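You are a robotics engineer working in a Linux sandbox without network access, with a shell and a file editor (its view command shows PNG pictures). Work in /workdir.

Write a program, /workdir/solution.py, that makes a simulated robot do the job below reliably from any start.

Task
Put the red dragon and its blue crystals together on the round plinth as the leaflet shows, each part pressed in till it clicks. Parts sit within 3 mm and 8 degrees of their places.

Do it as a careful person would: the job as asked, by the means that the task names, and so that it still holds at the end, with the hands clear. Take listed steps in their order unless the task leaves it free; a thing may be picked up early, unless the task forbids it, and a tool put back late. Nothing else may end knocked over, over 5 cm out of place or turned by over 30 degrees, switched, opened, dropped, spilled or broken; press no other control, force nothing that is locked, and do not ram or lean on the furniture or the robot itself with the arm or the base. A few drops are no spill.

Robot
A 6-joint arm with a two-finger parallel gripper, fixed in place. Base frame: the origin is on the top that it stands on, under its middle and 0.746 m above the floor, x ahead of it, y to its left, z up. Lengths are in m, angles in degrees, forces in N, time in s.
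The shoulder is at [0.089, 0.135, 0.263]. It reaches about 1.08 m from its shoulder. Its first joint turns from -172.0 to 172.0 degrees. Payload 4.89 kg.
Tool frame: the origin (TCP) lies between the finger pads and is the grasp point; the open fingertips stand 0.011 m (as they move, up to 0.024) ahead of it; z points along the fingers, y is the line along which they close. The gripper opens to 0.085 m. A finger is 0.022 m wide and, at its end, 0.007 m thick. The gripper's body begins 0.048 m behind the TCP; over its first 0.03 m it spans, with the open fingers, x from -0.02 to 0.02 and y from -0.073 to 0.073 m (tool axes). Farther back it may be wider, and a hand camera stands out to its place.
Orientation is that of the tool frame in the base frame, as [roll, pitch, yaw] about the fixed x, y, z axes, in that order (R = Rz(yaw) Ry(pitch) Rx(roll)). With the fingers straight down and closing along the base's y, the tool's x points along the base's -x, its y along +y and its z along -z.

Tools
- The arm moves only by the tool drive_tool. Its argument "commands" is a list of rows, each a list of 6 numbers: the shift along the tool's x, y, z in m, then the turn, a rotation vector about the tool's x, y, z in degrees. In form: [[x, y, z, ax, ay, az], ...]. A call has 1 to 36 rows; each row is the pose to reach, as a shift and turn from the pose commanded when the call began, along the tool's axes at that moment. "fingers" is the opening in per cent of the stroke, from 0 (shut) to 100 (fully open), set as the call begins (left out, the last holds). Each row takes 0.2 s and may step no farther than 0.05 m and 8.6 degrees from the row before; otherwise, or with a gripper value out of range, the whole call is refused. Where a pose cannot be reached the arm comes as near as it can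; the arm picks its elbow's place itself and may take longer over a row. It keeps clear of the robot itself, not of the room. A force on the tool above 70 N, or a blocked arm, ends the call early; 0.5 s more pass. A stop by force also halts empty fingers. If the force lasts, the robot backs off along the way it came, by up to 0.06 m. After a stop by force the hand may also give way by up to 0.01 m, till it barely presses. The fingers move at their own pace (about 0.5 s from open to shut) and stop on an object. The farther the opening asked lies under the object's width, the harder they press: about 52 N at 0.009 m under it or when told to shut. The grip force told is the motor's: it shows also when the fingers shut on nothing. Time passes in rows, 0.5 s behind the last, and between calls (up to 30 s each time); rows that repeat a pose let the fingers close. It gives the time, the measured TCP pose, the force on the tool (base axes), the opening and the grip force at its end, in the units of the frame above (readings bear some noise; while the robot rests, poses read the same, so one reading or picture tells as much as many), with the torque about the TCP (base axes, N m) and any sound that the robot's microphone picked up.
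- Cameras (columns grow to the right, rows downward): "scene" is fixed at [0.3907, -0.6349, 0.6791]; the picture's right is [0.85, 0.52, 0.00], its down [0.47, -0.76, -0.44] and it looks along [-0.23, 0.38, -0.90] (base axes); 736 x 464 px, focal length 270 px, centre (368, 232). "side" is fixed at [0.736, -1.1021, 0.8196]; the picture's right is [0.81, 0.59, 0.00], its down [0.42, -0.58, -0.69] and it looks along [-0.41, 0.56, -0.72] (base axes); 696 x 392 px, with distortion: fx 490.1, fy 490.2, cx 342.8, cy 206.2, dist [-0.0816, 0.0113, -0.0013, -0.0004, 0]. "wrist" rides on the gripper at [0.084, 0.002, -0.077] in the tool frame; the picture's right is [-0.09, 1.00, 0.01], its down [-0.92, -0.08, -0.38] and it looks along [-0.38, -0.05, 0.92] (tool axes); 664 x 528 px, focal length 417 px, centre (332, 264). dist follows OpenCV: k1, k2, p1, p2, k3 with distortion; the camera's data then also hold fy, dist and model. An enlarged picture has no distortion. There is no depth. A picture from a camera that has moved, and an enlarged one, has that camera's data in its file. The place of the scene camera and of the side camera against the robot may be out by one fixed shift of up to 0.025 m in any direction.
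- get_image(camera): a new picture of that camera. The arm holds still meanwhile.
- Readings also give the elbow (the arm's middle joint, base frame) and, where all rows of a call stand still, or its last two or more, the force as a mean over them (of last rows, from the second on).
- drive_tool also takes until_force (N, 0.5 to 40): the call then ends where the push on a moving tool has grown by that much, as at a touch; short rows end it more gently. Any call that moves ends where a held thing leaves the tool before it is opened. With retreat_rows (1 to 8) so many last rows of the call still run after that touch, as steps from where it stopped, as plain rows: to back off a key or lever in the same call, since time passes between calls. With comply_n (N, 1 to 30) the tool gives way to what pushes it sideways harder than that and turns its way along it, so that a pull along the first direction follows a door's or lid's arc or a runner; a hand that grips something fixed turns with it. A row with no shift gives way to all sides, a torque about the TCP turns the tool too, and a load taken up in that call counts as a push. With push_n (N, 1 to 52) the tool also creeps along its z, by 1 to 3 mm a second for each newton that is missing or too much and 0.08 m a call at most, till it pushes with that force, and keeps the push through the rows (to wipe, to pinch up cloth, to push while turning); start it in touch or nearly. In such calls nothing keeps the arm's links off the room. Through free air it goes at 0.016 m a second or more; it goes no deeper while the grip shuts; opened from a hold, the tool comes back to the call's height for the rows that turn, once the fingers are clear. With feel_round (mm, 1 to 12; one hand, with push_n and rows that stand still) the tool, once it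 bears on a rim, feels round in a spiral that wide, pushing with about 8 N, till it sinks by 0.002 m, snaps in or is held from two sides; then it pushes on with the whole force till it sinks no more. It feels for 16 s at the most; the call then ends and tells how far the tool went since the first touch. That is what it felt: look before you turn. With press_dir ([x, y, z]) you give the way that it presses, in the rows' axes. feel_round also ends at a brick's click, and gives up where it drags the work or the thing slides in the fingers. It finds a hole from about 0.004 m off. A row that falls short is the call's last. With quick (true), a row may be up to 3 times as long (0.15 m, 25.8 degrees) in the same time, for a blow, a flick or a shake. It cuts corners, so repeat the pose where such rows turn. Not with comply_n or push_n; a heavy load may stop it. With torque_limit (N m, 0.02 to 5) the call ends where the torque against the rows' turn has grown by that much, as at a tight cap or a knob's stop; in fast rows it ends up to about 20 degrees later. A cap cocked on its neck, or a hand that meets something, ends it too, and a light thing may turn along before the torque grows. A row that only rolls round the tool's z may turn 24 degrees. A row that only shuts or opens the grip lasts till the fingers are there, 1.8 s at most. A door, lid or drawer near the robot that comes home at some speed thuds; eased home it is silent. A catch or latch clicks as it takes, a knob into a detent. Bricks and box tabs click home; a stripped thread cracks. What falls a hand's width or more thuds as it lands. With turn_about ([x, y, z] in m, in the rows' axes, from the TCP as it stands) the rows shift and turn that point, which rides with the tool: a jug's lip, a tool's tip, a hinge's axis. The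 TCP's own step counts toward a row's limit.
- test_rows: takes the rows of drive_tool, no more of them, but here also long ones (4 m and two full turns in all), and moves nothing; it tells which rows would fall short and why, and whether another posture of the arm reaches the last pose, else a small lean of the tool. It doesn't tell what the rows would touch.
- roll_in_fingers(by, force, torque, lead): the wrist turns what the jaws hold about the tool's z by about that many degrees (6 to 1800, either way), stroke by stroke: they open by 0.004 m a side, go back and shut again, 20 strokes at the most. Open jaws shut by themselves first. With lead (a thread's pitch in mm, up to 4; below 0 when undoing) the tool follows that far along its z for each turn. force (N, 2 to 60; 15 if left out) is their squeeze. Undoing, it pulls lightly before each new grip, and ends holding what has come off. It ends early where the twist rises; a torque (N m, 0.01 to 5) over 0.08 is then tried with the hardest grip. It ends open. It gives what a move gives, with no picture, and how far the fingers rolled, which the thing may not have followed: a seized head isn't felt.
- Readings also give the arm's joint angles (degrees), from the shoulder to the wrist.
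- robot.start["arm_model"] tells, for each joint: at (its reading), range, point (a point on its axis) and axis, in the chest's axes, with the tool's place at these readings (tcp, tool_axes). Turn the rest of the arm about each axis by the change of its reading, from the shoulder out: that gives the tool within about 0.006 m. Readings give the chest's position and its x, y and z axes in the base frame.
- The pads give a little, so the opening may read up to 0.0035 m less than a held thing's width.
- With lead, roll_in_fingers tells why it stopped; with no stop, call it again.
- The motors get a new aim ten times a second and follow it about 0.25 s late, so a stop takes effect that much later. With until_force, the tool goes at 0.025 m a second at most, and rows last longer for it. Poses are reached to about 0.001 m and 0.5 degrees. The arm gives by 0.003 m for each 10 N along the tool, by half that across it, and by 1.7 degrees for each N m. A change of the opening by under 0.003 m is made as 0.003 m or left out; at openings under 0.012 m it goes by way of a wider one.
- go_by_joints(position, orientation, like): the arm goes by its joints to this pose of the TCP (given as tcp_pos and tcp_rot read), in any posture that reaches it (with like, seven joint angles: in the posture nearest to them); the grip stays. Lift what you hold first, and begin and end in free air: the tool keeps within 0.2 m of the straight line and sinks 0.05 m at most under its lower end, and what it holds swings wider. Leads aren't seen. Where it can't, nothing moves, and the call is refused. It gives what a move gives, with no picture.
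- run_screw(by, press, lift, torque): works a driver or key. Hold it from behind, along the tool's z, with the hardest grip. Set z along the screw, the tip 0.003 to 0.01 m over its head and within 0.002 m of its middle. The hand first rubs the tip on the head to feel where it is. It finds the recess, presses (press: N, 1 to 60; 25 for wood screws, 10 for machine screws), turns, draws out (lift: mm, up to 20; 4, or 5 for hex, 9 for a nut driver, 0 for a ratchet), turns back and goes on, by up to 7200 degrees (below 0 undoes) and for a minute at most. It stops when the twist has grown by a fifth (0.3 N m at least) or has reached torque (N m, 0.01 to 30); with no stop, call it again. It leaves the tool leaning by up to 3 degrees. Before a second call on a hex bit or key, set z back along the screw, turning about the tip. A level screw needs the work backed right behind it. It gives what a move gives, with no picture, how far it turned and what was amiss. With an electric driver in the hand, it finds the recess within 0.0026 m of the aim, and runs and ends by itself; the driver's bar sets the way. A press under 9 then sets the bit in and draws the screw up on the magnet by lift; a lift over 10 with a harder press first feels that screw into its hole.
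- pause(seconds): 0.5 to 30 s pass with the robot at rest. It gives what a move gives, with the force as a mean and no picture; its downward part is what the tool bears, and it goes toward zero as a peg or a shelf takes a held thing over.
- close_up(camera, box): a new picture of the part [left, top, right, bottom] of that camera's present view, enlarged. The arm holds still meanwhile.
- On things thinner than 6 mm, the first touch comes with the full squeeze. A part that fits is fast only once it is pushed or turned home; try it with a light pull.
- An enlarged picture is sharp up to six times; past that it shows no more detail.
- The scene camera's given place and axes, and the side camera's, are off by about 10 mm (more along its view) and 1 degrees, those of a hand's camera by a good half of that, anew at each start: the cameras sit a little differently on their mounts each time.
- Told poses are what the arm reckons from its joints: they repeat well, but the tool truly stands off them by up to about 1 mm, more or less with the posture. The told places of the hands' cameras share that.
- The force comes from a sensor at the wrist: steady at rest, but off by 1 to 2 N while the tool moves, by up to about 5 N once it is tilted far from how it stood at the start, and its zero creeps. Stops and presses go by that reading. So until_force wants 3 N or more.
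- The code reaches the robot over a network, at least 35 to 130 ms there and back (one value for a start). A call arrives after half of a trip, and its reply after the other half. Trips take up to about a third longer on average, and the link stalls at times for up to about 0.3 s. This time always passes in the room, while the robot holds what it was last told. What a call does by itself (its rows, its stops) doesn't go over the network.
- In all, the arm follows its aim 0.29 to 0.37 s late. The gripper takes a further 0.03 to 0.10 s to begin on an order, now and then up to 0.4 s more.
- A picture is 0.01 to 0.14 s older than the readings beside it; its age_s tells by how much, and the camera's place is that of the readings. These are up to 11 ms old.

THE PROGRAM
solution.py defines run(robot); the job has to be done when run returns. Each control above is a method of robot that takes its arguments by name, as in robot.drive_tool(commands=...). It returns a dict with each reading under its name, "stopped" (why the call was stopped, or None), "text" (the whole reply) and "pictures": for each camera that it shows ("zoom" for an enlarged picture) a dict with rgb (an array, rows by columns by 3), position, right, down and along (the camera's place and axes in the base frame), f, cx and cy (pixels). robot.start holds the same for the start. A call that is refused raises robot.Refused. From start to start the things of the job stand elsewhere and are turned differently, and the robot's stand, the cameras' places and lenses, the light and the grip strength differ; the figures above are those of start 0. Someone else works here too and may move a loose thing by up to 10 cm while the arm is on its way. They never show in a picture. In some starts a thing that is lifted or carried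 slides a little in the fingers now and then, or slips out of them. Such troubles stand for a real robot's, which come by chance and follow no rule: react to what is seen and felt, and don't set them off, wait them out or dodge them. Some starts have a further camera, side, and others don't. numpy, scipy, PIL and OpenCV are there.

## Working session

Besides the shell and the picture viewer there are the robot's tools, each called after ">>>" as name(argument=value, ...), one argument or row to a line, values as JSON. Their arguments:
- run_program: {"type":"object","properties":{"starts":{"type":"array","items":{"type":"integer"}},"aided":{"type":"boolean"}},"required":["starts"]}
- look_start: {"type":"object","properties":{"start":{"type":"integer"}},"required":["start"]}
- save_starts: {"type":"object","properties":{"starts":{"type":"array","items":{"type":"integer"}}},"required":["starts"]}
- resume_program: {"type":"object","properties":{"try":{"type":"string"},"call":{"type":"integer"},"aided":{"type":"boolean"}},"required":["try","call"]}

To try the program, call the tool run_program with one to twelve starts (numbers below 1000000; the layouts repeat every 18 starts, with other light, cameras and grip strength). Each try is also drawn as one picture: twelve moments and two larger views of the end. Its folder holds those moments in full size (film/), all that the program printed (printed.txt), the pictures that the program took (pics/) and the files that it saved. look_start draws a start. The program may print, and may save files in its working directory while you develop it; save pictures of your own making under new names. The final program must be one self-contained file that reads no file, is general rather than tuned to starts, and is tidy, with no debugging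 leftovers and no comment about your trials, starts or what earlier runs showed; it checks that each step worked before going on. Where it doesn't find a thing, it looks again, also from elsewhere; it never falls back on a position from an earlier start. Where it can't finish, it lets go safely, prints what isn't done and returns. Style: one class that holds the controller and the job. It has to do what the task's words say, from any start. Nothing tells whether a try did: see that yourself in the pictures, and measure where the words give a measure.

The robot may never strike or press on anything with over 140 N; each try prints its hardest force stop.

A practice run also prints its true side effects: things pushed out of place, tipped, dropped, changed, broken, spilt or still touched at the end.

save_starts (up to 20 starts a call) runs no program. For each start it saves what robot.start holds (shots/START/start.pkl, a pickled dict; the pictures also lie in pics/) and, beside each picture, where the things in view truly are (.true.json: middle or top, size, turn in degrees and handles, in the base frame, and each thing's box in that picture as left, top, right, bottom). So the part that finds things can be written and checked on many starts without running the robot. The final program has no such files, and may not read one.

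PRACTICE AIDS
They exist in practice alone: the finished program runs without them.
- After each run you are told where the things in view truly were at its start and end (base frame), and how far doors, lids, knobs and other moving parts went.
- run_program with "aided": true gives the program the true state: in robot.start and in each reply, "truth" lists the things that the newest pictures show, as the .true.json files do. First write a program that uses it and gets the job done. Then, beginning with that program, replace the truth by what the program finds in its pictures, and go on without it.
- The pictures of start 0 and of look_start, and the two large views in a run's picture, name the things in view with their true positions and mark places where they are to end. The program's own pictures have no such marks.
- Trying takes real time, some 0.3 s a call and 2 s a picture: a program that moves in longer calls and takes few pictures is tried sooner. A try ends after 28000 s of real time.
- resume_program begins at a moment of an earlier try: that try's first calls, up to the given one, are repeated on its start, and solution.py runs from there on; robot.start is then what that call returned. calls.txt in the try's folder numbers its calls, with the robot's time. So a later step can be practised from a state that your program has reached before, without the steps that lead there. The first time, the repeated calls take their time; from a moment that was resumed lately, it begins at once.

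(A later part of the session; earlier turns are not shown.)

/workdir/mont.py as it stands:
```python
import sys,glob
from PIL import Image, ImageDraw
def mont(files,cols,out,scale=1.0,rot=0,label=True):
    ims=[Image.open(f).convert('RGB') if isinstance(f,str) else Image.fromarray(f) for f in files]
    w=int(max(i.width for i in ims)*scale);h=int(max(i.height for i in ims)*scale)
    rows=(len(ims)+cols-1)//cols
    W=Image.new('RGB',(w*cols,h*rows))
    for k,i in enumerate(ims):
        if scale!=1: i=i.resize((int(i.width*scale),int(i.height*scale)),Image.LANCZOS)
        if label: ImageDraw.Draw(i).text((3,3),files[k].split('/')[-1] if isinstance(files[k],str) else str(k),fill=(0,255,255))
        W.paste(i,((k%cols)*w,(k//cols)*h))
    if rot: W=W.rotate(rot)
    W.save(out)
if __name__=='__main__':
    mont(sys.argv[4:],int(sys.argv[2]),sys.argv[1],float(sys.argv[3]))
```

```bash
cd /workdir && ls && ls dev src runs && wc -l src/*.py dev/*.py && cat src/a_geometry.py src/c_mesh.py
```

```text
dev
mont.py
pics
runs
shots
solution.py
src
start0
v
dev:
__pycache__
base.py
cal0.py
core.py
data.py
db.pkl
fit0.py
fitcal.py
par.pkl
pose0.pkl
pose0b.pkl
spec.py
t1.py
tri0.py

runs:
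002_start0
003_start0
005_start0
006_start1
006_start11
006_start12
006_start15
006_start16
006_start2
006_start3
006_start5
006_start6
006_start7
006_start8
006_start9
007_start10
007_start13
007_start14
007_start17
007_start18
007_start4

src:
a_geometry.py
c_mesh.py
d_edges.py
e_search.py
f_calibrate.py
   79 src/a_geometry.py
  102 src/c_mesh.py
  114 src/d_edges.py
  115 src/e_search.py
   63 src/f_calibrate.py
   78 dev/base.py
   21 dev/cal0.py
   22 dev/core.py
   13 dev/data.py
   11 dev/fit0.py
   17 dev/fitcal.py
  133 dev/spec.py
    6 dev/t1.py
   73 dev/tri0.py
  847 total
from types import SimpleNamespace as Record

import cv2
import numpy as np
from scipy import ndimage
from scipy.interpolate import CubicSpline
from scipy.spatial import ConvexHull, cKDTree
from scipy.spatial.transform import Rotation

MM = 0.001
UP = np.array([0.0, 0.0, 1.0])


# ---------------------------------------------------------------- poses

def unit(v):
    v = np.asarray(v, float)
    return v / np.maximum(np.linalg.norm(v, axis=-1, keepdims=True), 1e-12)


def length(v):
    return np.linalg.norm(v, axis=-1)


def pose(axes=np.eye(3), place=(0, 0, 0)):
    T = np.eye(4)
    T[:3, :3], T[:3, 3] = axes, place
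    return T


def shift(v):
    return pose(place=v)


def turn(degrees, about=(0, 0, 0)):
    """The turn by a rotation vector about a point."""
    R = cv2.Rodrigues(np.radians(np.asarray(degrees, float)))[0]
    return pose(R, about - R @ about)


def turn_of(T):
    return Rotation.from_matrix(T[:3, :3]).as_rotvec(degrees=True)


def inverse(T):
    return pose(T[:3, :3].T, -T[:3, :3].T @ T[:3, 3])


def moved(T, points):
    return np.asarray(points) @ T[:3, :3].T + T[:3, 3]


def nudged(T, step, about=(0, 0, 0)):
    """T after a small step (mm, degrees) in its own axes."""
    return T @ shift(np.asarray(step[:3]) * MM) @ turn(step[3:6], about)


def apart(A, B):
    """Distance and angle between two poses."""
    return length(A[:3, 3] - B[:3, 3]), length(turn_of(inverse(A) @ B))


def angle(a, b):
    return np.degrees(np.arccos(np.clip((unit(a) * unit(b)).sum(-1), -1, 1)))


def heading(v):
    return np.degrees(np.arctan2(v[1], v[0]))


def level(place, yaw):
    return shift(place) @ turn(UP * yaw)


def directions(count):
    """Evenly spread unit vectors."""
    k = np.arange(count) + 0.5
    z, around = 1 - 2 * k / count, k * np.pi * (3 - 5 ** 0.5)
    return np.c_[np.sqrt(1 - z * z) * np.cos(around), np.sqrt(1 - z * z) * np.sin(around), z]
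# ---------------------------------------------------------------- meshes

def rings_of(kind, rows):
    """The cross-sections of one solid, each a ring of points."""
    rows = np.array(rows, float)
    if kind == "block":
        corners = np.array([[1, 1, 0], [-1, 1, 0], [-1, -1, 0], [1, -1, 0]])
        return rows[:, None, :3] + corners * np.c_[rows[:, 3:5], rows[:, 2]][:, None]
    if kind == "sheet":
        return np.array([rows - [0, 0.9, 0], rows + [0, 0.9, 0]])
    sides = 6 if kind == "prism" else int(np.clip(4 * round(rows[:, 3].max() ** 0.5 * 1.5), 6, 64))
    around = np.arange(sides) * 2 * np.pi / sides
    circle = np.c_[np.cos(around), np.sin(around), 0 * around]
    if kind == "ball":
        down = np.linspace(0.05, np.pi - 0.05, sides // 2 + 2)[:, None, None]
        return rows[0, :3] + rows[0, 3:] * (circle * np.sin(down) + UP * np.cos(down))
    if kind in ("tube", "stack") and len(rows) > 2:
        rows = CubicSpline(np.arange(len(rows)), rows, bc_type="natural")(np.arange(3 * len(rows) - 2) / 3)
    if kind in ("stack", "disc"):
        return rows[:, None, :3] + circle * rows[:, 3, None, None]
    rings, across = [], np.array([1.0, 0.01, 0.0])
    for row, along in zip(rows, unit(np.gradient(rows[:, :3], axis=0))):
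        across = unit(across - along * (across @ along))
        rings.append(row[:3] + circle[:, :1] * across * row[3] + circle[:, 1:2] * np.cross(along, across) * row[-1])
    return np.array(rings)


def mesh_of(solids, scale=1.0):
    """Triangles of a list of solids. Faces between which an edge can show lie in different patches."""
    points, faces, patches, colours = [], [], [], []
    for kind, colour, sides, rows in solids:
        for side in sides:
            rings = rings_of(kind, rows) * [side, 1, 1] * scale * MM
            count, n = rings.shape[:2]
            a = np.arange((count - 1) * n)
            b, fan = a - a % n + (a + 1) % n, np.arange(1, n - 1)
            new = np.r_[np.c_[a, b, b + n], np.c_[a, b + n, a + n], np.c_[0 * fan, fan + 1, fan],
                        np.c_[0 * fan, fan, fan + 1] + len(a)]
            rings = rings.reshape(-1, 3)
            if np.linalg.det(rings[new] - rings.mean(0)).sum() < 0:
                new = new[:, ::-1]
            wall = {"block": a, "disc": a // n}.get(kind, 0 * a) + 2
            patch = np.r_[wall, wall, 0 * fan, 0 * fan + 1] * (colour not in (HOLE, SKIN))
            faces.append(new + sum(map(len, points)))
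            patches.append(patch + len(colours))
            points.append(rings)
            colours += [colour] * (patch.max() + 1)
    return Record(points=np.concatenate(points), faces=np.concatenate(faces), patches=np.concatenate(patches),
                  colours=np.array(colours))


def spread(counts):
    """For runs of these lengths: each element's run, and its place in that run."""
    counts = np.maximum(counts, 0).astype(int)
    run = np.repeat(np.arange(len(counts)), counts)
    return run, np.arange(len(run)) - (np.cumsum(counts) - counts)[run]


def to_pixels(view, seen):
    """Pixels of points that are given in the camera's axes."""
    return seen[..., :2] / np.maximum(seen[..., 2:], 1e-3) * view.f + view.centre


def project(view, points):
    return to_pixels(view, moved(inverse(view.pose), points))


def rays(view, pixels):
    flat = (np.asarray(pixels, float) - view.centre) / view.f
    return np.concatenate([flat, np.ones_like(flat[..., :1])], -1) @ view.pose[:3, :3].T


def on_level(view, pixels, height):
    ray = rays(view, pixels)
    return view.pose[:3, 3] + ray * (height - view.pose[2, 3]) / np.minimum(ray[..., 2:], -1e-3)


def render(view, mesh, T):
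    """For each pixel the face that shows there (-1 for none) and its inverse depth."""
    rows, columns = view.rgb.shape[:2]
    seen = moved(inverse(view.pose) @ T, mesh.points)
    corner = np.c_[to_pixels(view, seen), 1 / np.maximum(seen[:, 2], 1e-3)][mesh.faces]
    normal = np.cross(corner[:, 1] - corner[:, 0], corner[:, 2] - corner[:, 0])
    front = np.flatnonzero((normal[:, 2] < -1e-6) & (corner[:, :, 2].max(1) < 100))
    top = np.ceil(corner[front, :, 1].min(1)).clip(0, rows)
    run, step = spread(np.ceil(corner[front, :, 1].max(1)).clip(0, rows) - top)
    face, v = front[run], top[run] + step
    a = corner[face]
    b = np.roll(a, 1, 1)
    crosses = (a[..., 1] <= v[:, None]) != (b[..., 1] <= v[:, None])
    cut = a[..., 0] + (v[:, None] - a[..., 1]) * (b - a)[..., 0] / np.where(crosses, (b - a)[..., 1], 1)
    left = np.ceil(np.where(crosses, cut, columns).min(1)).clip(0, columns)
    right = np.ceil(np.where(crosses, cut, 0).max(1)).clip(0, columns)
    slope = -normal[face, :2] / normal[face, 2:]
    first = a[:, 0, 2] + slope[:, 0] * (left - a[:, 0, 0]) + slope[:, 1] * (v - a[:, 0, 1])
    run, step = spread(right - left)
    pixel, near = (v * columns + left).astype(int)[run] + step, first[run] + slope[run, 0] * step
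    nearest, shown = np.zeros(rows * columns), np.full(rows * columns, -1)
    np.maximum.at(nearest, pixel, near)
    wins = near == nearest[pixel]
    shown[pixel[wins]] = face[run[wins]]
    return shown.reshape(rows, columns), nearest.reshape(rows, columns)
```

```bash
cd /workdir && cat src/d_edges.py src/e_search.py src/f_calibrate.py
```

```text
# ---------------------------------------------------------------- fitting a mesh's edges to pictures

def redness(rgb):
    return np.log((rgb[..., 0] + 10.0) / (rgb[..., 1] + 10.0))


def blueness(rgb):
    return np.log((rgb[..., 2] + 10.0) / (rgb[..., 0] + 10.0))


def sample(image, pixels):
    pixels = np.asarray(pixels, np.float32)
    return cv2.remap(image, pixels[..., 0], pixels[..., 1], cv2.INTER_LINEAR, borderMode=cv2.BORDER_REPLICATE)


def visible_edges(view, mesh, T, most=700):
    """Points on the edges that the mesh shows in a view, with the outward normal in the picture."""
    shown, near = render(view, mesh, T)
    patch = np.where(shown < 0, -1, mesh.patches[shown])
    inner, outer = [], []
    for step in np.eye(2, dtype=int):
        there = np.roll(patch, -step, (0, 1)), np.roll(near, -step, (0, 1))
        differs = (patch != there[0]) | (abs(near - there[1]) > 6 * MM * near * near)
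        at = np.argwhere(differs[6:-6, 6:-6]) + 6
        mine = (near[tuple(at.T)] >= there[1][tuple(at.T)])[:, None]
        inner.append(np.where(mine, at, at + step))
        outer.append(np.where(mine, at + step, at))
    inner, outer = np.concatenate(inner), np.concatenate(outer)
    chosen = np.random.default_rng(0).permutation(len(inner))[:2 * most]
    inner, outer = inner[chosen], outer[chosen]
    within, beyond, depth = patch[tuple(inner.T)], patch[tuple(outer.T)], 1 / near[tuple(inner.T)]
    window = np.argwhere(np.ones((7, 7))) - 3
    window = window[length(window) < 3.7]
    around = tuple((inner[:, None] + window).transpose(2, 0, 1))
    farther = near[around] < (1 / depth + near[tuple(outer.T)])[:, None] / 2
    inside = (patch[around] == within[:, None]) & ~(farther & (within == beyond)[:, None])
    outside = (patch[around] == beyond[:, None]) & ~inside
    normal = (outside * 1.0 - inside) @ window
    colour = np.c_[mesh.colours[within], np.where(beyond < 0, NOTHING, mesh.colours[beyond])]
    keep = (length(normal) > 42) & ((unit(normal) * (outer - inner)).sum(1) > 0.7) & (colour != VAGUE).all(1)
    keep &= ~(view.cover[around] * (depth[:, None] - 2 * MM) > 1).any(1)
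    points = view.pose[:3, 3] + rays(view, (inner + outer)[:, ::-1] / 2) * depth[:, None]
    faces = np.c_[shown[tuple(inner.T)], shown[tuple(outer.T)]]
    return Record(points=moved(np.linalg.inv(T), points)[keep], normals=unit(normal)[keep, ::-1], colours=colour[keep],
                  faces=faces[keep], pixel=np.median(np.r_[depth, 0.3]) / view.f)


def match_edges(view, edges, pixels, reach):
    """Where the picture has each edge, searched along its normal, and how sure that is (0 to 1)."""
    half = int(reach) + 5
    steps = np.arange(-half, half + 1)
    line = pixels[:, None] + edges.normals[:, None] * steps[:, None]
    along = (edges.normals[:, ::-1] * [1, -1])[:, None]
    profile = sum(sample(view.rgb, line + along * k) for k in (-1.5, 0, 1.5)) / 3
    slope = length(ndimage.gaussian_filter1d(profile, 1.0, 1, order=1))

    def fall(feature):
        return -5 * ndimage.gaussian_filter1d(feature, 2.0, 1, order=1)

    score = slope / (slope + 5)
    for colour, feature in ((RED, redness(profile) / 0.2), (BLUE, blueness(profile) / 0.3),
                            (HOLE, -np.log(profile.sum(2) + 20) / 0.1)):
        side = (edges.colours == colour) @ [1, -1]
        if colour == RED:
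            side = side * ~np.isin(edges.colours, (SKIN, HOLE)).any(1)
        score *= np.where(side[:, None] == 0, 1, np.clip(fall(feature) * side[:, None], 0.03, 1))
    peak = (slope >= np.roll(slope, 1, 1)) & (slope > np.roll(slope, -1, 1)) & (abs(steps) <= reach + 1)
    best = (score * peak / (1 + (steps / reach) ** 2)).argmax(1).clip(1, 2 * half - 1)
    row = np.arange(len(best))
    a, b, c = (slope[row, best + k] for k in (-1, 0, 1))
    offset = steps[best] + np.clip(0.5 * (c - a) / np.maximum(2 * b - a - c, 1e-6), -1, 1)
    return pixels + edges.normals * offset[:, None], np.clip((score * peak)[row, best] * 2.2 - 0.3, 0, 1)


def fit_edges(views, mesh, placed, doubt, reaches):
    """Refine the unknowns x of placed(x, k), the mesh's transform into the axes of view k.

    doubt holds each unknown's standard deviation about zero, reaches the search widths in mm.
    Returns x, its covariance and, for each view, the share of edges that are where they should be."""
    x, prior = np.zeros(len(doubt)), np.diag(1.0 / np.square(doubt))
    for stage, reach in enumerate(reaches):
        if stage % 2 == 0:
            edges = [visible_edges(view, mesh, view.pose @ placed(x, k)) for k, view in enumerate(views)]
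        terms = []
        for k, (view, edge) in enumerate(zip(views, edges)):
            if len(edge.points) < 20:
                continue
            pixels = np.array([to_pixels(view, moved(placed(x + d, k), edge.points))
                               for d in np.eye(len(x) + 1, len(x), -1) * 1e-3])
            width = max(2.5, reach * MM / edge.pixel)
            found, sure = match_edges(view, edge, pixels[0], width)
            terms.append((((pixels[1:] - pixels[0]) * edge.normals).sum(2).T / 1e-3,
                          ((found - pixels[0]) * edge.normals).sum(1), sure, np.full(len(sure), width),
                          np.full(len(sure), max(1.0, 0.3 * MM / edge.pixel))))
        if not terms:
            return x, np.diag(np.square(doubt)), 0.0
        slopes, misses, sure, width, close = map(np.concatenate, zip(*terms))
        step = np.zeros(len(x))
        for softness in (0.6, 0.4, 0.25, 0.25):
            weight = 0.1 * sure / (1 + ((misses - slopes @ step) / (softness * width)) ** 2) / close ** 2
            normal = slopes.T @ (slopes * weight[:, None]) + prior
            step = np.linalg.solve(normal, slopes.T @ (weight * misses) - prior @ x)
        x = x + step
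    return x, np.linalg.inv(normal), np.mean((sure > 0.15) & (abs(misses - slopes @ step) < close))


def refine(views, shape, T, reaches=(3, 2, 1.2, 0.8, 0.5), doubt=(10, 10, 10, 20, 20, 20)):
    """The pose near T at which a shape's edges fit the views best."""
    cameras = [inverse(view.pose) for view in views]
    x, covariance, share = fit_edges(
        views, shape.mesh,
        lambda x, k: shift(np.r_[x[6 + 2 * k:][:2], 0] * MM) @ cameras[k] @ nudged(T, x, shape.middle),
        np.r_[doubt, np.repeat([view.doubt for view in views], 2)], reaches)
    return Record(pose=nudged(T, x, shape.middle), share=share, doubt=np.sqrt(covariance.diagonal()[:6]))
# ---------------------------------------------------------------- finding a part by its colours

SIGHTS = directions(240)


def soft(x):
    return np.clip(0.5 + 0.5 * x, 0, 1)


def colour_maps(view):
    """How red, how blue and how pale each pixel is, against the picture's usual colour."""
    rgb = cv2.GaussianBlur(view.rgb, (0, 0), 0.7)
    yellow = np.log((rgb[..., 1] + 10) / (rgb[..., 2] + 10))
    red = redness(rgb) - 0.25 * yellow
    tint = np.hypot(redness(rgb), yellow)
    usual = np.clip(np.percentile(red[::4, ::4], 40), 0.15, 0.4)
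    pale = soft((0.7 * np.clip(np.median(tint[::4, ::4]), 0.3, 0.6) - tint) / 0.08) * soft((rgb[..., 1] - 60) / 20)
    blue = soft((blueness(rgb) - 0.35) / 0.12)
    return soft((red - usual - 0.3) / 0.1), blue, pale * (1 - blue)


def evidence(view):
    """For each colour of the models, how much each pixel speaks for or against it."""
    red, blue, pale = colour_maps(view)
    votes = np.zeros((VAGUE + 1,) + red.shape, np.float32)
    votes[RED], votes[BLUE], votes[SKIN] = 2 * red - 1, 2 * blue - 1, 0.7 * red - 0.2
    votes[GREY] = votes[IVORY] = pale - 0.3 - 0.7 * (red + blue)
    votes[YELLOW] = 0.2 - 0.8 * red - 0.5 * pale
    return votes


def shape_of(solids, scale):
    """A part's mesh, with points that stand for what shows of it from each of SIGHTS."""
    mesh = mesh_of(solids, scale)
    middle = (mesh.points.min(0) + mesh.points.max(0)) / 2
    radius = length(mesh.points - middle).max()
    points, colours, areas = [], [], []
    for sight in SIGHTS:
        right = unit(np.cross(sight, UP))
        view = Record(pose=pose(np.c_[right, np.cross(sight, right), sight], middle - 0.3 * sight),
                      f=31 * 0.3 / radius, centre=np.array([32, 32]), rgb=np.empty((65, 65)))
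        shown, near = render(view, mesh, np.eye(4))
        at = np.argwhere(shown >= 0)
        areas.append(len(at) * (radius / 31) ** 2)
        at = at[np.sort(np.arange(160) * 0.618034 % 1 * len(at)).astype(int)]
        points.append(view.pose[:3, 3] + rays(view, at[:, ::-1]) / near[tuple(at.T)][:, None])
        colours.append(mesh.colours[mesh.patches[shown[tuple(at.T)]]])
    points, colours = np.array(points), np.array(colours)
    heart = points[np.isin(colours, (RED, BLUE, SKIN))].mean(0)
    return Record(mesh=mesh, middle=middle, radius=radius, heart=heart, points=(points - heart).astype(np.float32),
                  colours=colours, areas=np.array(areas))


def vote_map(view, centre, radius):
    """A view's evidence around a place, at about 0.7 mm a pixel, sharp and blurred."""
    seen = moved(inverse(view.pose), centre)
    votes = evidence(view)
    votes *= np.where(view.cover > 0, np.where(votes > 0, 0, view.cover * seen[2] < 1), 1)
    gain = min(1.0, max(seen[2], 0.05) / view.f / (0.7 * MM))
    sharp = np.pad([cv2.resize(v, None, fx=gain, fy=gain, interpolation=cv2.INTER_AREA) for v in votes],
                   ((0, 0), (1, 1), (1, 1)))
    blur = 0.08 * radius * view.f * gain / max(seen[2], 0.05)
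    blurred = np.pad([cv2.GaussianBlur(v[1:-1, 1:-1], (0, 0), blur) for v in sharp], ((0, 0), (1, 1), (1, 1)))
    return Record(pose=view.pose, f=view.f * gain, centre=(view.centre + 0.5) * gain + 0.5, votes=(blurred, sharp))


def vote(maps, shape, axes, hearts, sharp=True):
    """For many poses, the area that agrees with the pictures less the area that doesn't, in mm^2."""
    total = 0
    for view in maps:
        turned = (view.pose[:3, :3].T @ axes).astype(np.float32)
        seen = moved(inverse(view.pose), hearts).astype(np.float32)
        sight = (np.einsum("nij,ni->nj", turned, seen) @ SIGHTS.T).argmax(1)
        pixels = to_pixels(view, shape.points[sight] @ turned.transpose(0, 2, 1) + seen[:, None])
        votes = view.votes[sharp]
        u, v = (np.clip(pixels[..., k] + 0.5, 0, votes.shape[2 - k] - 1).astype(int) for k in (0, 1))
        total = total + votes[shape.colours[sight], v, u].mean(1) * shape.areas[sight]
    return total / len(maps) / MM ** 2


def guesses(maps, shape, centre, scatter, turns=None, freedom=(1, 1, 1), count=6):
    """The best distinct poses of a shape around a place, found by random climbs from many turns."""
    rng = np.random.default_rng(1)
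    turns = Rotation.random(1200, rng) if turns is None else turns
    hearts = centre + rng.normal(size=(len(turns), 3)) * scatter
    for keep, rounds, stride, sharp in ((1200, 7, 1.0, False), (300, 25, 0.6, False), (80, 50, 0.25, True)):
        score = vote(maps, shape, turns.as_matrix(), hearts, sharp)
        best = np.argsort(-score)[:keep]
        turns, hearts, score = turns[best], hearts[best], score[best]
        for _ in range(rounds):
            step = rng.normal(size=(2, len(score), 3)) * rng.random((2, len(score), 1)) * stride
            tried = Rotation.from_rotvec(step[0] * freedom * 0.3) * turns, hearts + step[1] * 0.15 * shape.radius
            new = vote(maps, shape, tried[0].as_matrix(), tried[1], sharp)
            better = (new > score)[:, None]
            turns = Rotation.from_quat(np.where(better, tried[0].as_quat(), turns.as_quat()))
            hearts, score = np.where(better, tried[1], hearts), np.maximum(new, score)
    found = []
    for k in np.argsort(-score):
        T = pose(turns[k].as_matrix(), hearts[k]) @ shift(-shape.heart)
        if len(found) < count and all(apart(T, other.pose)[1] > 20 for other in found):
            found.append(Record(pose=T, score=score[k]))
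    return found


def search(views, shape, centre, scatter, **limits):
    """The pose of a shape near a place, with no guess of how it is turned."""
    maps = [vote_map(view, centre, shape.radius) for view in views]
    best = None
    for guess in guesses(maps, shape, centre, scatter, **limits):
        fit = refine(views, shape, guess.pose, (3, 2, 2, 1.2, 0.8, 0.5))
        if best is None or fit.share > best.share:
            best = fit
        if best.share > 0.8:
            break
    return best
# ---------------------------------------------------------------- the hand camera's true seat

def level_grid(centre, half, step):
    """A square of points on the level of centre; its columns run along x, its rows along y."""
    along = np.arange(-half, half, step)
    return np.stack(np.meshgrid(along, along, [0.0]), -1)[:, :, 0] + centre


def within(view, pixels, border=0):
    return ((pixels >= border) & (pixels < np.array(view.rgb.shape[1::-1]) - 1 - border)).all(-1)


def features(view, centre):
    """Corners and blobs of the picture as seen from straight above: their places, pixels and descriptors."""
    half, step = 0.13, 0.4 * MM
    pixels = project(view, level_grid(centre, half, step))
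    grey = sample(view.rgb, pixels).mean(2).astype(np.uint8)
    usable = within(view, pixels, 8) & (sample(view.cover, pixels) == 0)
    found, descriptors = cv2.SIFT_create(1500, contrastThreshold=0.008, enable_precise_upscale=True).detectAndCompute(
        grey, usable.astype(np.uint8))
    places = np.array([[k.pt[0] * step - half, k.pt[1] * step - half, 0] for k in found]).reshape(-1, 3) + centre
    return Record(places=places, pixels=project(view, places), descriptors=descriptors)


def camera_error(views, centre):
    """The step (mm, degrees) from the told camera pose to the true one, which makes matched rays meet.

    Also returns the points where they meet."""
    found = [features(view, centre) for view in views]
    pairs, lines = [], []
    for i, a in enumerate(found):
        for j, b in enumerate(found[:i]):
            if min(len(a.places), len(b.places)) < 2:
                continue
            for best, second in cv2.BFMatcher().knnMatch(a.descriptors, b.descriptors, k=2):
                m, n = best.queryIdx, best.trainIdx
                if best.distance < 0.75 * second.distance and length(a.places[m] - b.places[n]) < 0.045:
                    pairs.append((i, j))
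                    lines.append([np.r_[(seen - views[k].centre) / views[k].f, 1]
                                  for k, seen in ((i, a.pixels[m]), (j, b.pixels[n]))])
    if len(pairs) < 40:
        return np.zeros(6), np.zeros((0, 3))
    pairs, lines = np.array(pairs), np.array(lines)

    def meet(x):
        cameras = np.array([nudged(view.told, x[:6] + np.r_[x[6 + 3 * k:][:3], 0, 0, 0])
                            for k, view in enumerate(views)])[pairs]
        ray = np.einsum("nkij,nkj->nki", cameras[..., :3, :3], lines)
        base, across = cameras[:, 1, :3, 3] - cameras[:, 0, :3, 3], np.cross(ray[:, 0], ray[:, 1])
        depth = (np.cross(base, ray[:, 1]) * across).sum(1) / (across ** 2).sum(1)
        return (base * unit(across)).sum(1) / MM, cameras[:, 0, :3, 3] + ray[:, 0] * depth[:, None]

    doubt = np.r_[4, 4, 6, 0.6, 0.6, 0.6, np.full(3 * len(views), 0.15)]
    x = np.zeros(len(doubt))
    for softness in (8, 4, 2, 1, 0.5, 0.3, 0.3, 0.3):
        miss = meet(x)[0]
        slopes = np.array([meet(x + d)[0] - miss for d in np.eye(len(x)) * 1e-3]).T / 1e-3
        weight = 1 / (1 + (miss / softness) ** 2) ** 2 / 0.3 ** 2
        x -= np.linalg.solve(slopes.T @ (slopes * weight[:, None]) + np.diag(doubt ** -2),
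                             slopes.T @ (weight * miss) + x / doubt ** 2)
    miss, points = meet(x)
    camera_error.x = x  #DEV
    return x[:6], points[abs(miss) < 0.4]
```

```bash
cd /workdir && cat dev/base.py dev/core.py dev/data.py solution.py
```

```text
import numpy as np, pickle, time
from scipy.spatial.transform import Rotation as Rot
np.set_printoptions(precision=4,suppress=True,linewidth=200)
def unit(v):
    v=np.asarray(v,float); return v/np.linalg.norm(v,axis=-1,keepdims=True)
def pose(R=None,p=(0,0,0)):
    T=np.eye(4)
    if R is not None: T[:3,:3]=R
    T[:3,3]=p; return T
def rot(v): return Rot.from_rotvec(v,degrees=True).as_matrix()
def rotvec(R): return Rot.from_matrix(R[:3,:3]).as_rotvec(degrees=True)
def inv(T): return pose(T[:3,:3].T,-T[:3,:3].T@T[:3,3])
def app(T,X): return np.asarray(X)@T[:3,:3].T+T[:3,3]
def cam_pose(p):
    U,_,V=np.linalg.svd(np.stack([p['right'],p['down'],p['along']],1))
    return pose(U@V,p['position'])
LIM=np.array([[-170,170],[-95,112],[2,164],[-66,273],[-170,170],[-175,175]],float)
def ik(T):
    z=T[:3,2]; w=T[:3,3]-0.2419*z-np.array([0.06,0,0.263])
    r=np.hypot(w[0],w[1])
    if r<0.14: return None
    q1=np.arctan2(w[1],w[0])-np.arcsin(0.134/r)
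    e=np.array([np.cos(q1),np.sin(q1),0]); n=np.array([-e[1],e[0],0])
    q5=np.arccos(np.clip(z@n,-1,1))
    o=unit(np.cross(z,n))
    w1=w-0.1*o; a,b=w1@e,w1[2]
    c=(a*a+b*b-0.425**2-0.392**2)/(2*0.425*0.392)
    if abs(c)>1: return None
    q3=np.arccos(c); q2=np.arctan2(a,b)-np.arctan2(0.392*np.sin(q3),0.425+0.392*c)
    q4=q2+q3+np.arctan2(o[2],o@e)
    q6=np.arctan2(o@T[:3,1],-o@T[:3,0])
    return np.degrees([q1,q2,q3,q4,q5,q6])
class Dev:
    def __init__(s,robot):
        s.robot=robot; s.take(robot.start); s.cam=inv(s.T)@cam_pose(robot.start['pictures']['wrist']); s.f=robot.start['pictures']['wrist']['f']; s.pics=[]
    def take(s,r):
        s.r=r; s.T=pose(Rot.from_euler('xyz',r['tcp_rot'],degrees=True).as_matrix(),r['tcp_pos']); s.q=np.array(r['joint angles'])[[0,1,3,4,5,6]]; return r
    def drive(s,Ts,**kw):
        I=inv(s.T); rows=[list(map(float,np.r_[(I@T)[:3,3],rotvec(I@T)])) for T in Ts]
        return s.take(s.robot.drive_tool(commands=rows,**kw))
    def line(s,T,step=0.03,turn=7,hold=0,**kw):
        A=s.T; d=T[:3,3]-A[:3,3]; v=rotvec(inv(A)@T)
        n=int(max(np.linalg.norm(d)/step,np.linalg.norm(v)/turn))+1
        Ts=[pose(A[:3,:3]@rot(v*k/n),A[:3,3]+d*k/n) for k in range(1,n+1)]+[T]*hold
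        for i in range(0,len(Ts),20):
            r=s.drive(Ts[i:i+20],**kw)
            if r['stopped']: break
        return r
    def joints(s,T):
        q=ik(T)
        return s.take(s.robot.go_by_joints(position=list(map(float,T[:3,3])),orientation=list(map(float,Rot.from_matrix(T[:3,:3]).as_euler('xyz',degrees=True))),like=list(map(float,np.insert(q,2,0)))))
    def zoom(s,c,rad,tag='',camera='wrist'):
        p0=s.robot.start['pictures'][camera]; H,W=p0['rgb'].shape[:2]
        C=s.T@s.cam if camera=='wrist' else cam_pose(p0)
        x=app(inv(C),c); u=x[:2]/x[2]*p0['f']+[p0['cx'],p0['cy']]; h=np.clip(rad*p0['f']/x[2],H/12,H/2); w=h*W/H
        u=np.clip(u,[w,h],[W-w,H-h])
        p=s.robot.close_up(camera=camera,box=[int(round(b)) for b in (u[0]-w,u[1]-h,u[0]+w,u[1]+h)])['pictures']['zoom']
        p=dict(p,tag=tag,tool=s.T.copy(),camera=camera,gap=s.r['finger_gap'],q=s.q.copy()); s.pics.append(p); return p
    def shot(s,tag='',camera='wrist'):
        r=s.robot.get_image(camera=camera); s.truth=r.get('truth')
        p=dict(r['pictures'][camera],tag=tag,tool=s.T.copy(),camera=camera,gap=s.r['finger_gap'],q=s.q.copy()); s.pics.append(p); return p
    def view_pose(s,c,az,lean,dist):
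        R=rot([0,0,az])@rot([0,lean,0])@np.diag([1.,-1,-1])
        C=pose(R)@s.cam
        return pose(R,np.asarray(c)-dist*C[:3,2]-C[:3,3])
    def save(s,name='pics.pkl'):
        pickle.dump(s.pics,open(name,'wb'))
def truth(start):
    import json,os
    seen={}
    for c in ['scene','side','wrist']:
        for t in json.load(open(f'/workdir/shots/{start%18}/pics/000_{c}.true.json'))['things']:
            seen[(t['name'],tuple(t['centre']))]=t
    out={}
    for k,t in seen.items():
        n=t['name'].replace('dragon ','').replace(' cluster','')
        out[n+'2' if n in out else n]=t
    return out
import glob,sys,pickle,time,os
NOTHING, RED, GREY, IVORY, YELLOW, BLUE, SKIN, HOLE, BLACK, WOOD, VAGUE = range(11)
for _f in sorted(glob.glob('/workdir/src/[a-y]_*.py')): exec(compile(open(_f).read(),_f,'exec'))
np.set_printoptions(precision=4,suppress=True,linewidth=200)
def mkview(p,fix=np.eye(4)):
    U,_,V=np.linalg.svd(np.stack([p['right'],p['down'],p['along']],1))
    told=pose(U@V,p['position'])
    return Record(doubt=0.3,rgb=p['rgb'].astype(np.float32),told=told,pose=told@fix,f=p['f'],centre=np.array([p['cx'],p['cy']])-0.5,cover=np.zeros(p['rgb'].shape[:2],np.float32),tag=p.get('tag'),tool=p.get('tool'),gap=p.get('gap'),camera=p.get('camera'))
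def overlay(view,items,up=1,crop=None):
    im=cv2.resize(view.rgb.clip(0,255).astype(np.uint8),None,fx=up,fy=up,interpolation=cv2.INTER_CUBIC)
    allp=[]
    for mesh,T in items:
        e=visible_edges(view,mesh,T,5000); u=(project(view,moved(T,e.points))+0.5)*up-0.5; allp.append(u)
        u=np.round(u).astype(int); im[u[:,1].clip(0,im.shape[0]-1),u[:,0].clip(0,im.shape[1]-1)]=(0,255,255)
    if crop:
        u=np.concatenate(allp) if sum(map(len,allp)) else np.array([[0,0],im.shape[1::-1]]); c=(u.min(0)+u.max(0))/2; h=(u.max(0)-u.min(0)).max()/2*1.15+5
        M=np.array([[crop/2/h,0,crop/2-c[0]*crop/2/h],[0,crop/2/h,crop/2-c[1]*crop/2/h]])
        im=cv2.warpAffine(cv2.resize(view.rgb.clip(0,255).astype(np.uint8),None,fx=up,fy=up),M,(crop,crop),flags=cv2.INTER_CUBIC)
        u=np.round(u@M[:,:2].T+M[:,2]).astype(int).clip(0,crop-1); im[u[:,1],u[:,0]]=(0,255,255)
    return im
sys.path.insert(0,'/workdir')
from mont import mont
from spec import *
STARTS=[1, 2, 3, 5, 6, 7, 8, 9, 11, 12, 15, 16]
def pics(s): return pickle.load(open(f'/workdir/runs/{"006" if s else "005"}_start{s}/pics.pkl','rb'))
def tru(s):
    import base; return base.truth(s) if s==0 else pickle.load(open(f'/workdir/runs/006_start{s}/truth.pkl','rb'))
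def db(): return pickle.load(open('/workdir/dev/db.pkl','rb')) if os.path.exists('/workdir/dev/db.pkl') else {}
def savedb(new):
    D=db(); D.update(new); pickle.dump(D,open('/workdir/dev/db.pkl','wb'))
def getviews(s,tags,D=None):
    D=D or db(); fix,sc,wb=D.get((s,'cal'),(np.zeros(6),1,np.ones(3)))
    V=[mkview(p,nudged(np.eye(4),fix)) for p in pics(s) if p['tag'] in tags]
    for v in V: v.rgb*=wb.astype(np.float32)
    return V
import sys; sys.path.insert(0,'/workdir/dev')
from base import *
def run(robot):
    d=Dev(robot); t0=time.time()
    tr={}
    for t in robot.start['truth']:
        n=t['name'].replace('dragon ','').replace(' cluster',''); tr[n+'2' if n in tr else n]=t
    for c,p in robot.start['pictures'].items(): d.pics.append(dict(p,tag='start',camera=c,tool=d.T.copy(),gap=d.r['finger_gap'],q=d.q.copy()))
    pc=np.array(tr['plinth']['centre'])
    u=unit(np.array(tr['wing']['centre'])-tr['wing2']['centre']); mid=(np.array(tr['wing']['centre'])+tr['wing2']['centre'])/2
    if u@mid<0: u=-u
    def go(c,q6,lean,dist,off=(0,0)):
        az=np.degrees(np.arctan2(c[1],c[0]-0.06))-14+180-q6
        for out in range(0,50,5):
            T=d.view_pose(c,az,lean,dist); T[:3,3]-=(T@d.cam)[:3,:2]@np.array(off)*dist
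            e=unit([c[0],c[1],0]); M=pose(None,c)@pose(rot(np.cross(e,[0,0,1])*out))@pose(None,-np.array(c))
            T=M@T; q=ik(T)
            if q is not None and q[2]>20 and (q>LIM[:,0]).all() and (q<LIM[:,1]).all():
                if T[2,3]<0.17: return False
                try:
                    if abs(q[5]-d.q[5])>100:
                        d.line(d.T@pose(rot([0,0,(q[5]-d.q[5])/2])))
                    d.joints(T)
                except robot.Refused as e: d.line(T)
                d.drive([d.T]); return True
        return False
    for k in (-1,0,1,1.8):
        if go(pc+u*k*0.2,0,-15,0.5): d.shot('over')
    for q6,lean,dist,off in [(-140,0,.3,(0,0)),(-100,0,.3,(.42,0)),(-60,25,.3,(0,-.3)),(-20,-10,.3,(-.42,0)),(20,15,.33,(0,0)),(60,-20,.28,(.42,-.2)),(100,5,.3,(-.42,-.2)),(140,-10,.27,(0,0))]:
        if go(pc,q6,lean,dist,off): d.zoom(pc,0.105,tag='plinth')
    sg=-1
    for n in ['crystal','neck','head','wing','wing2','tail','body']:
        if n not in tr: continue
        t=tr[n]; c=np.array(t['centre'])
        for q6,lean in [(-135,5),(-45,12),(45,12),(135,5)][::sg]:
            if go(c,q6,lean,0.32): d.zoom(c,np.linalg.norm(t['size'])*0.5+0.012,tag=n)
        sg=-sg
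    d.save(); pickle.dump(tr,open('truth.pkl','wb'))
```

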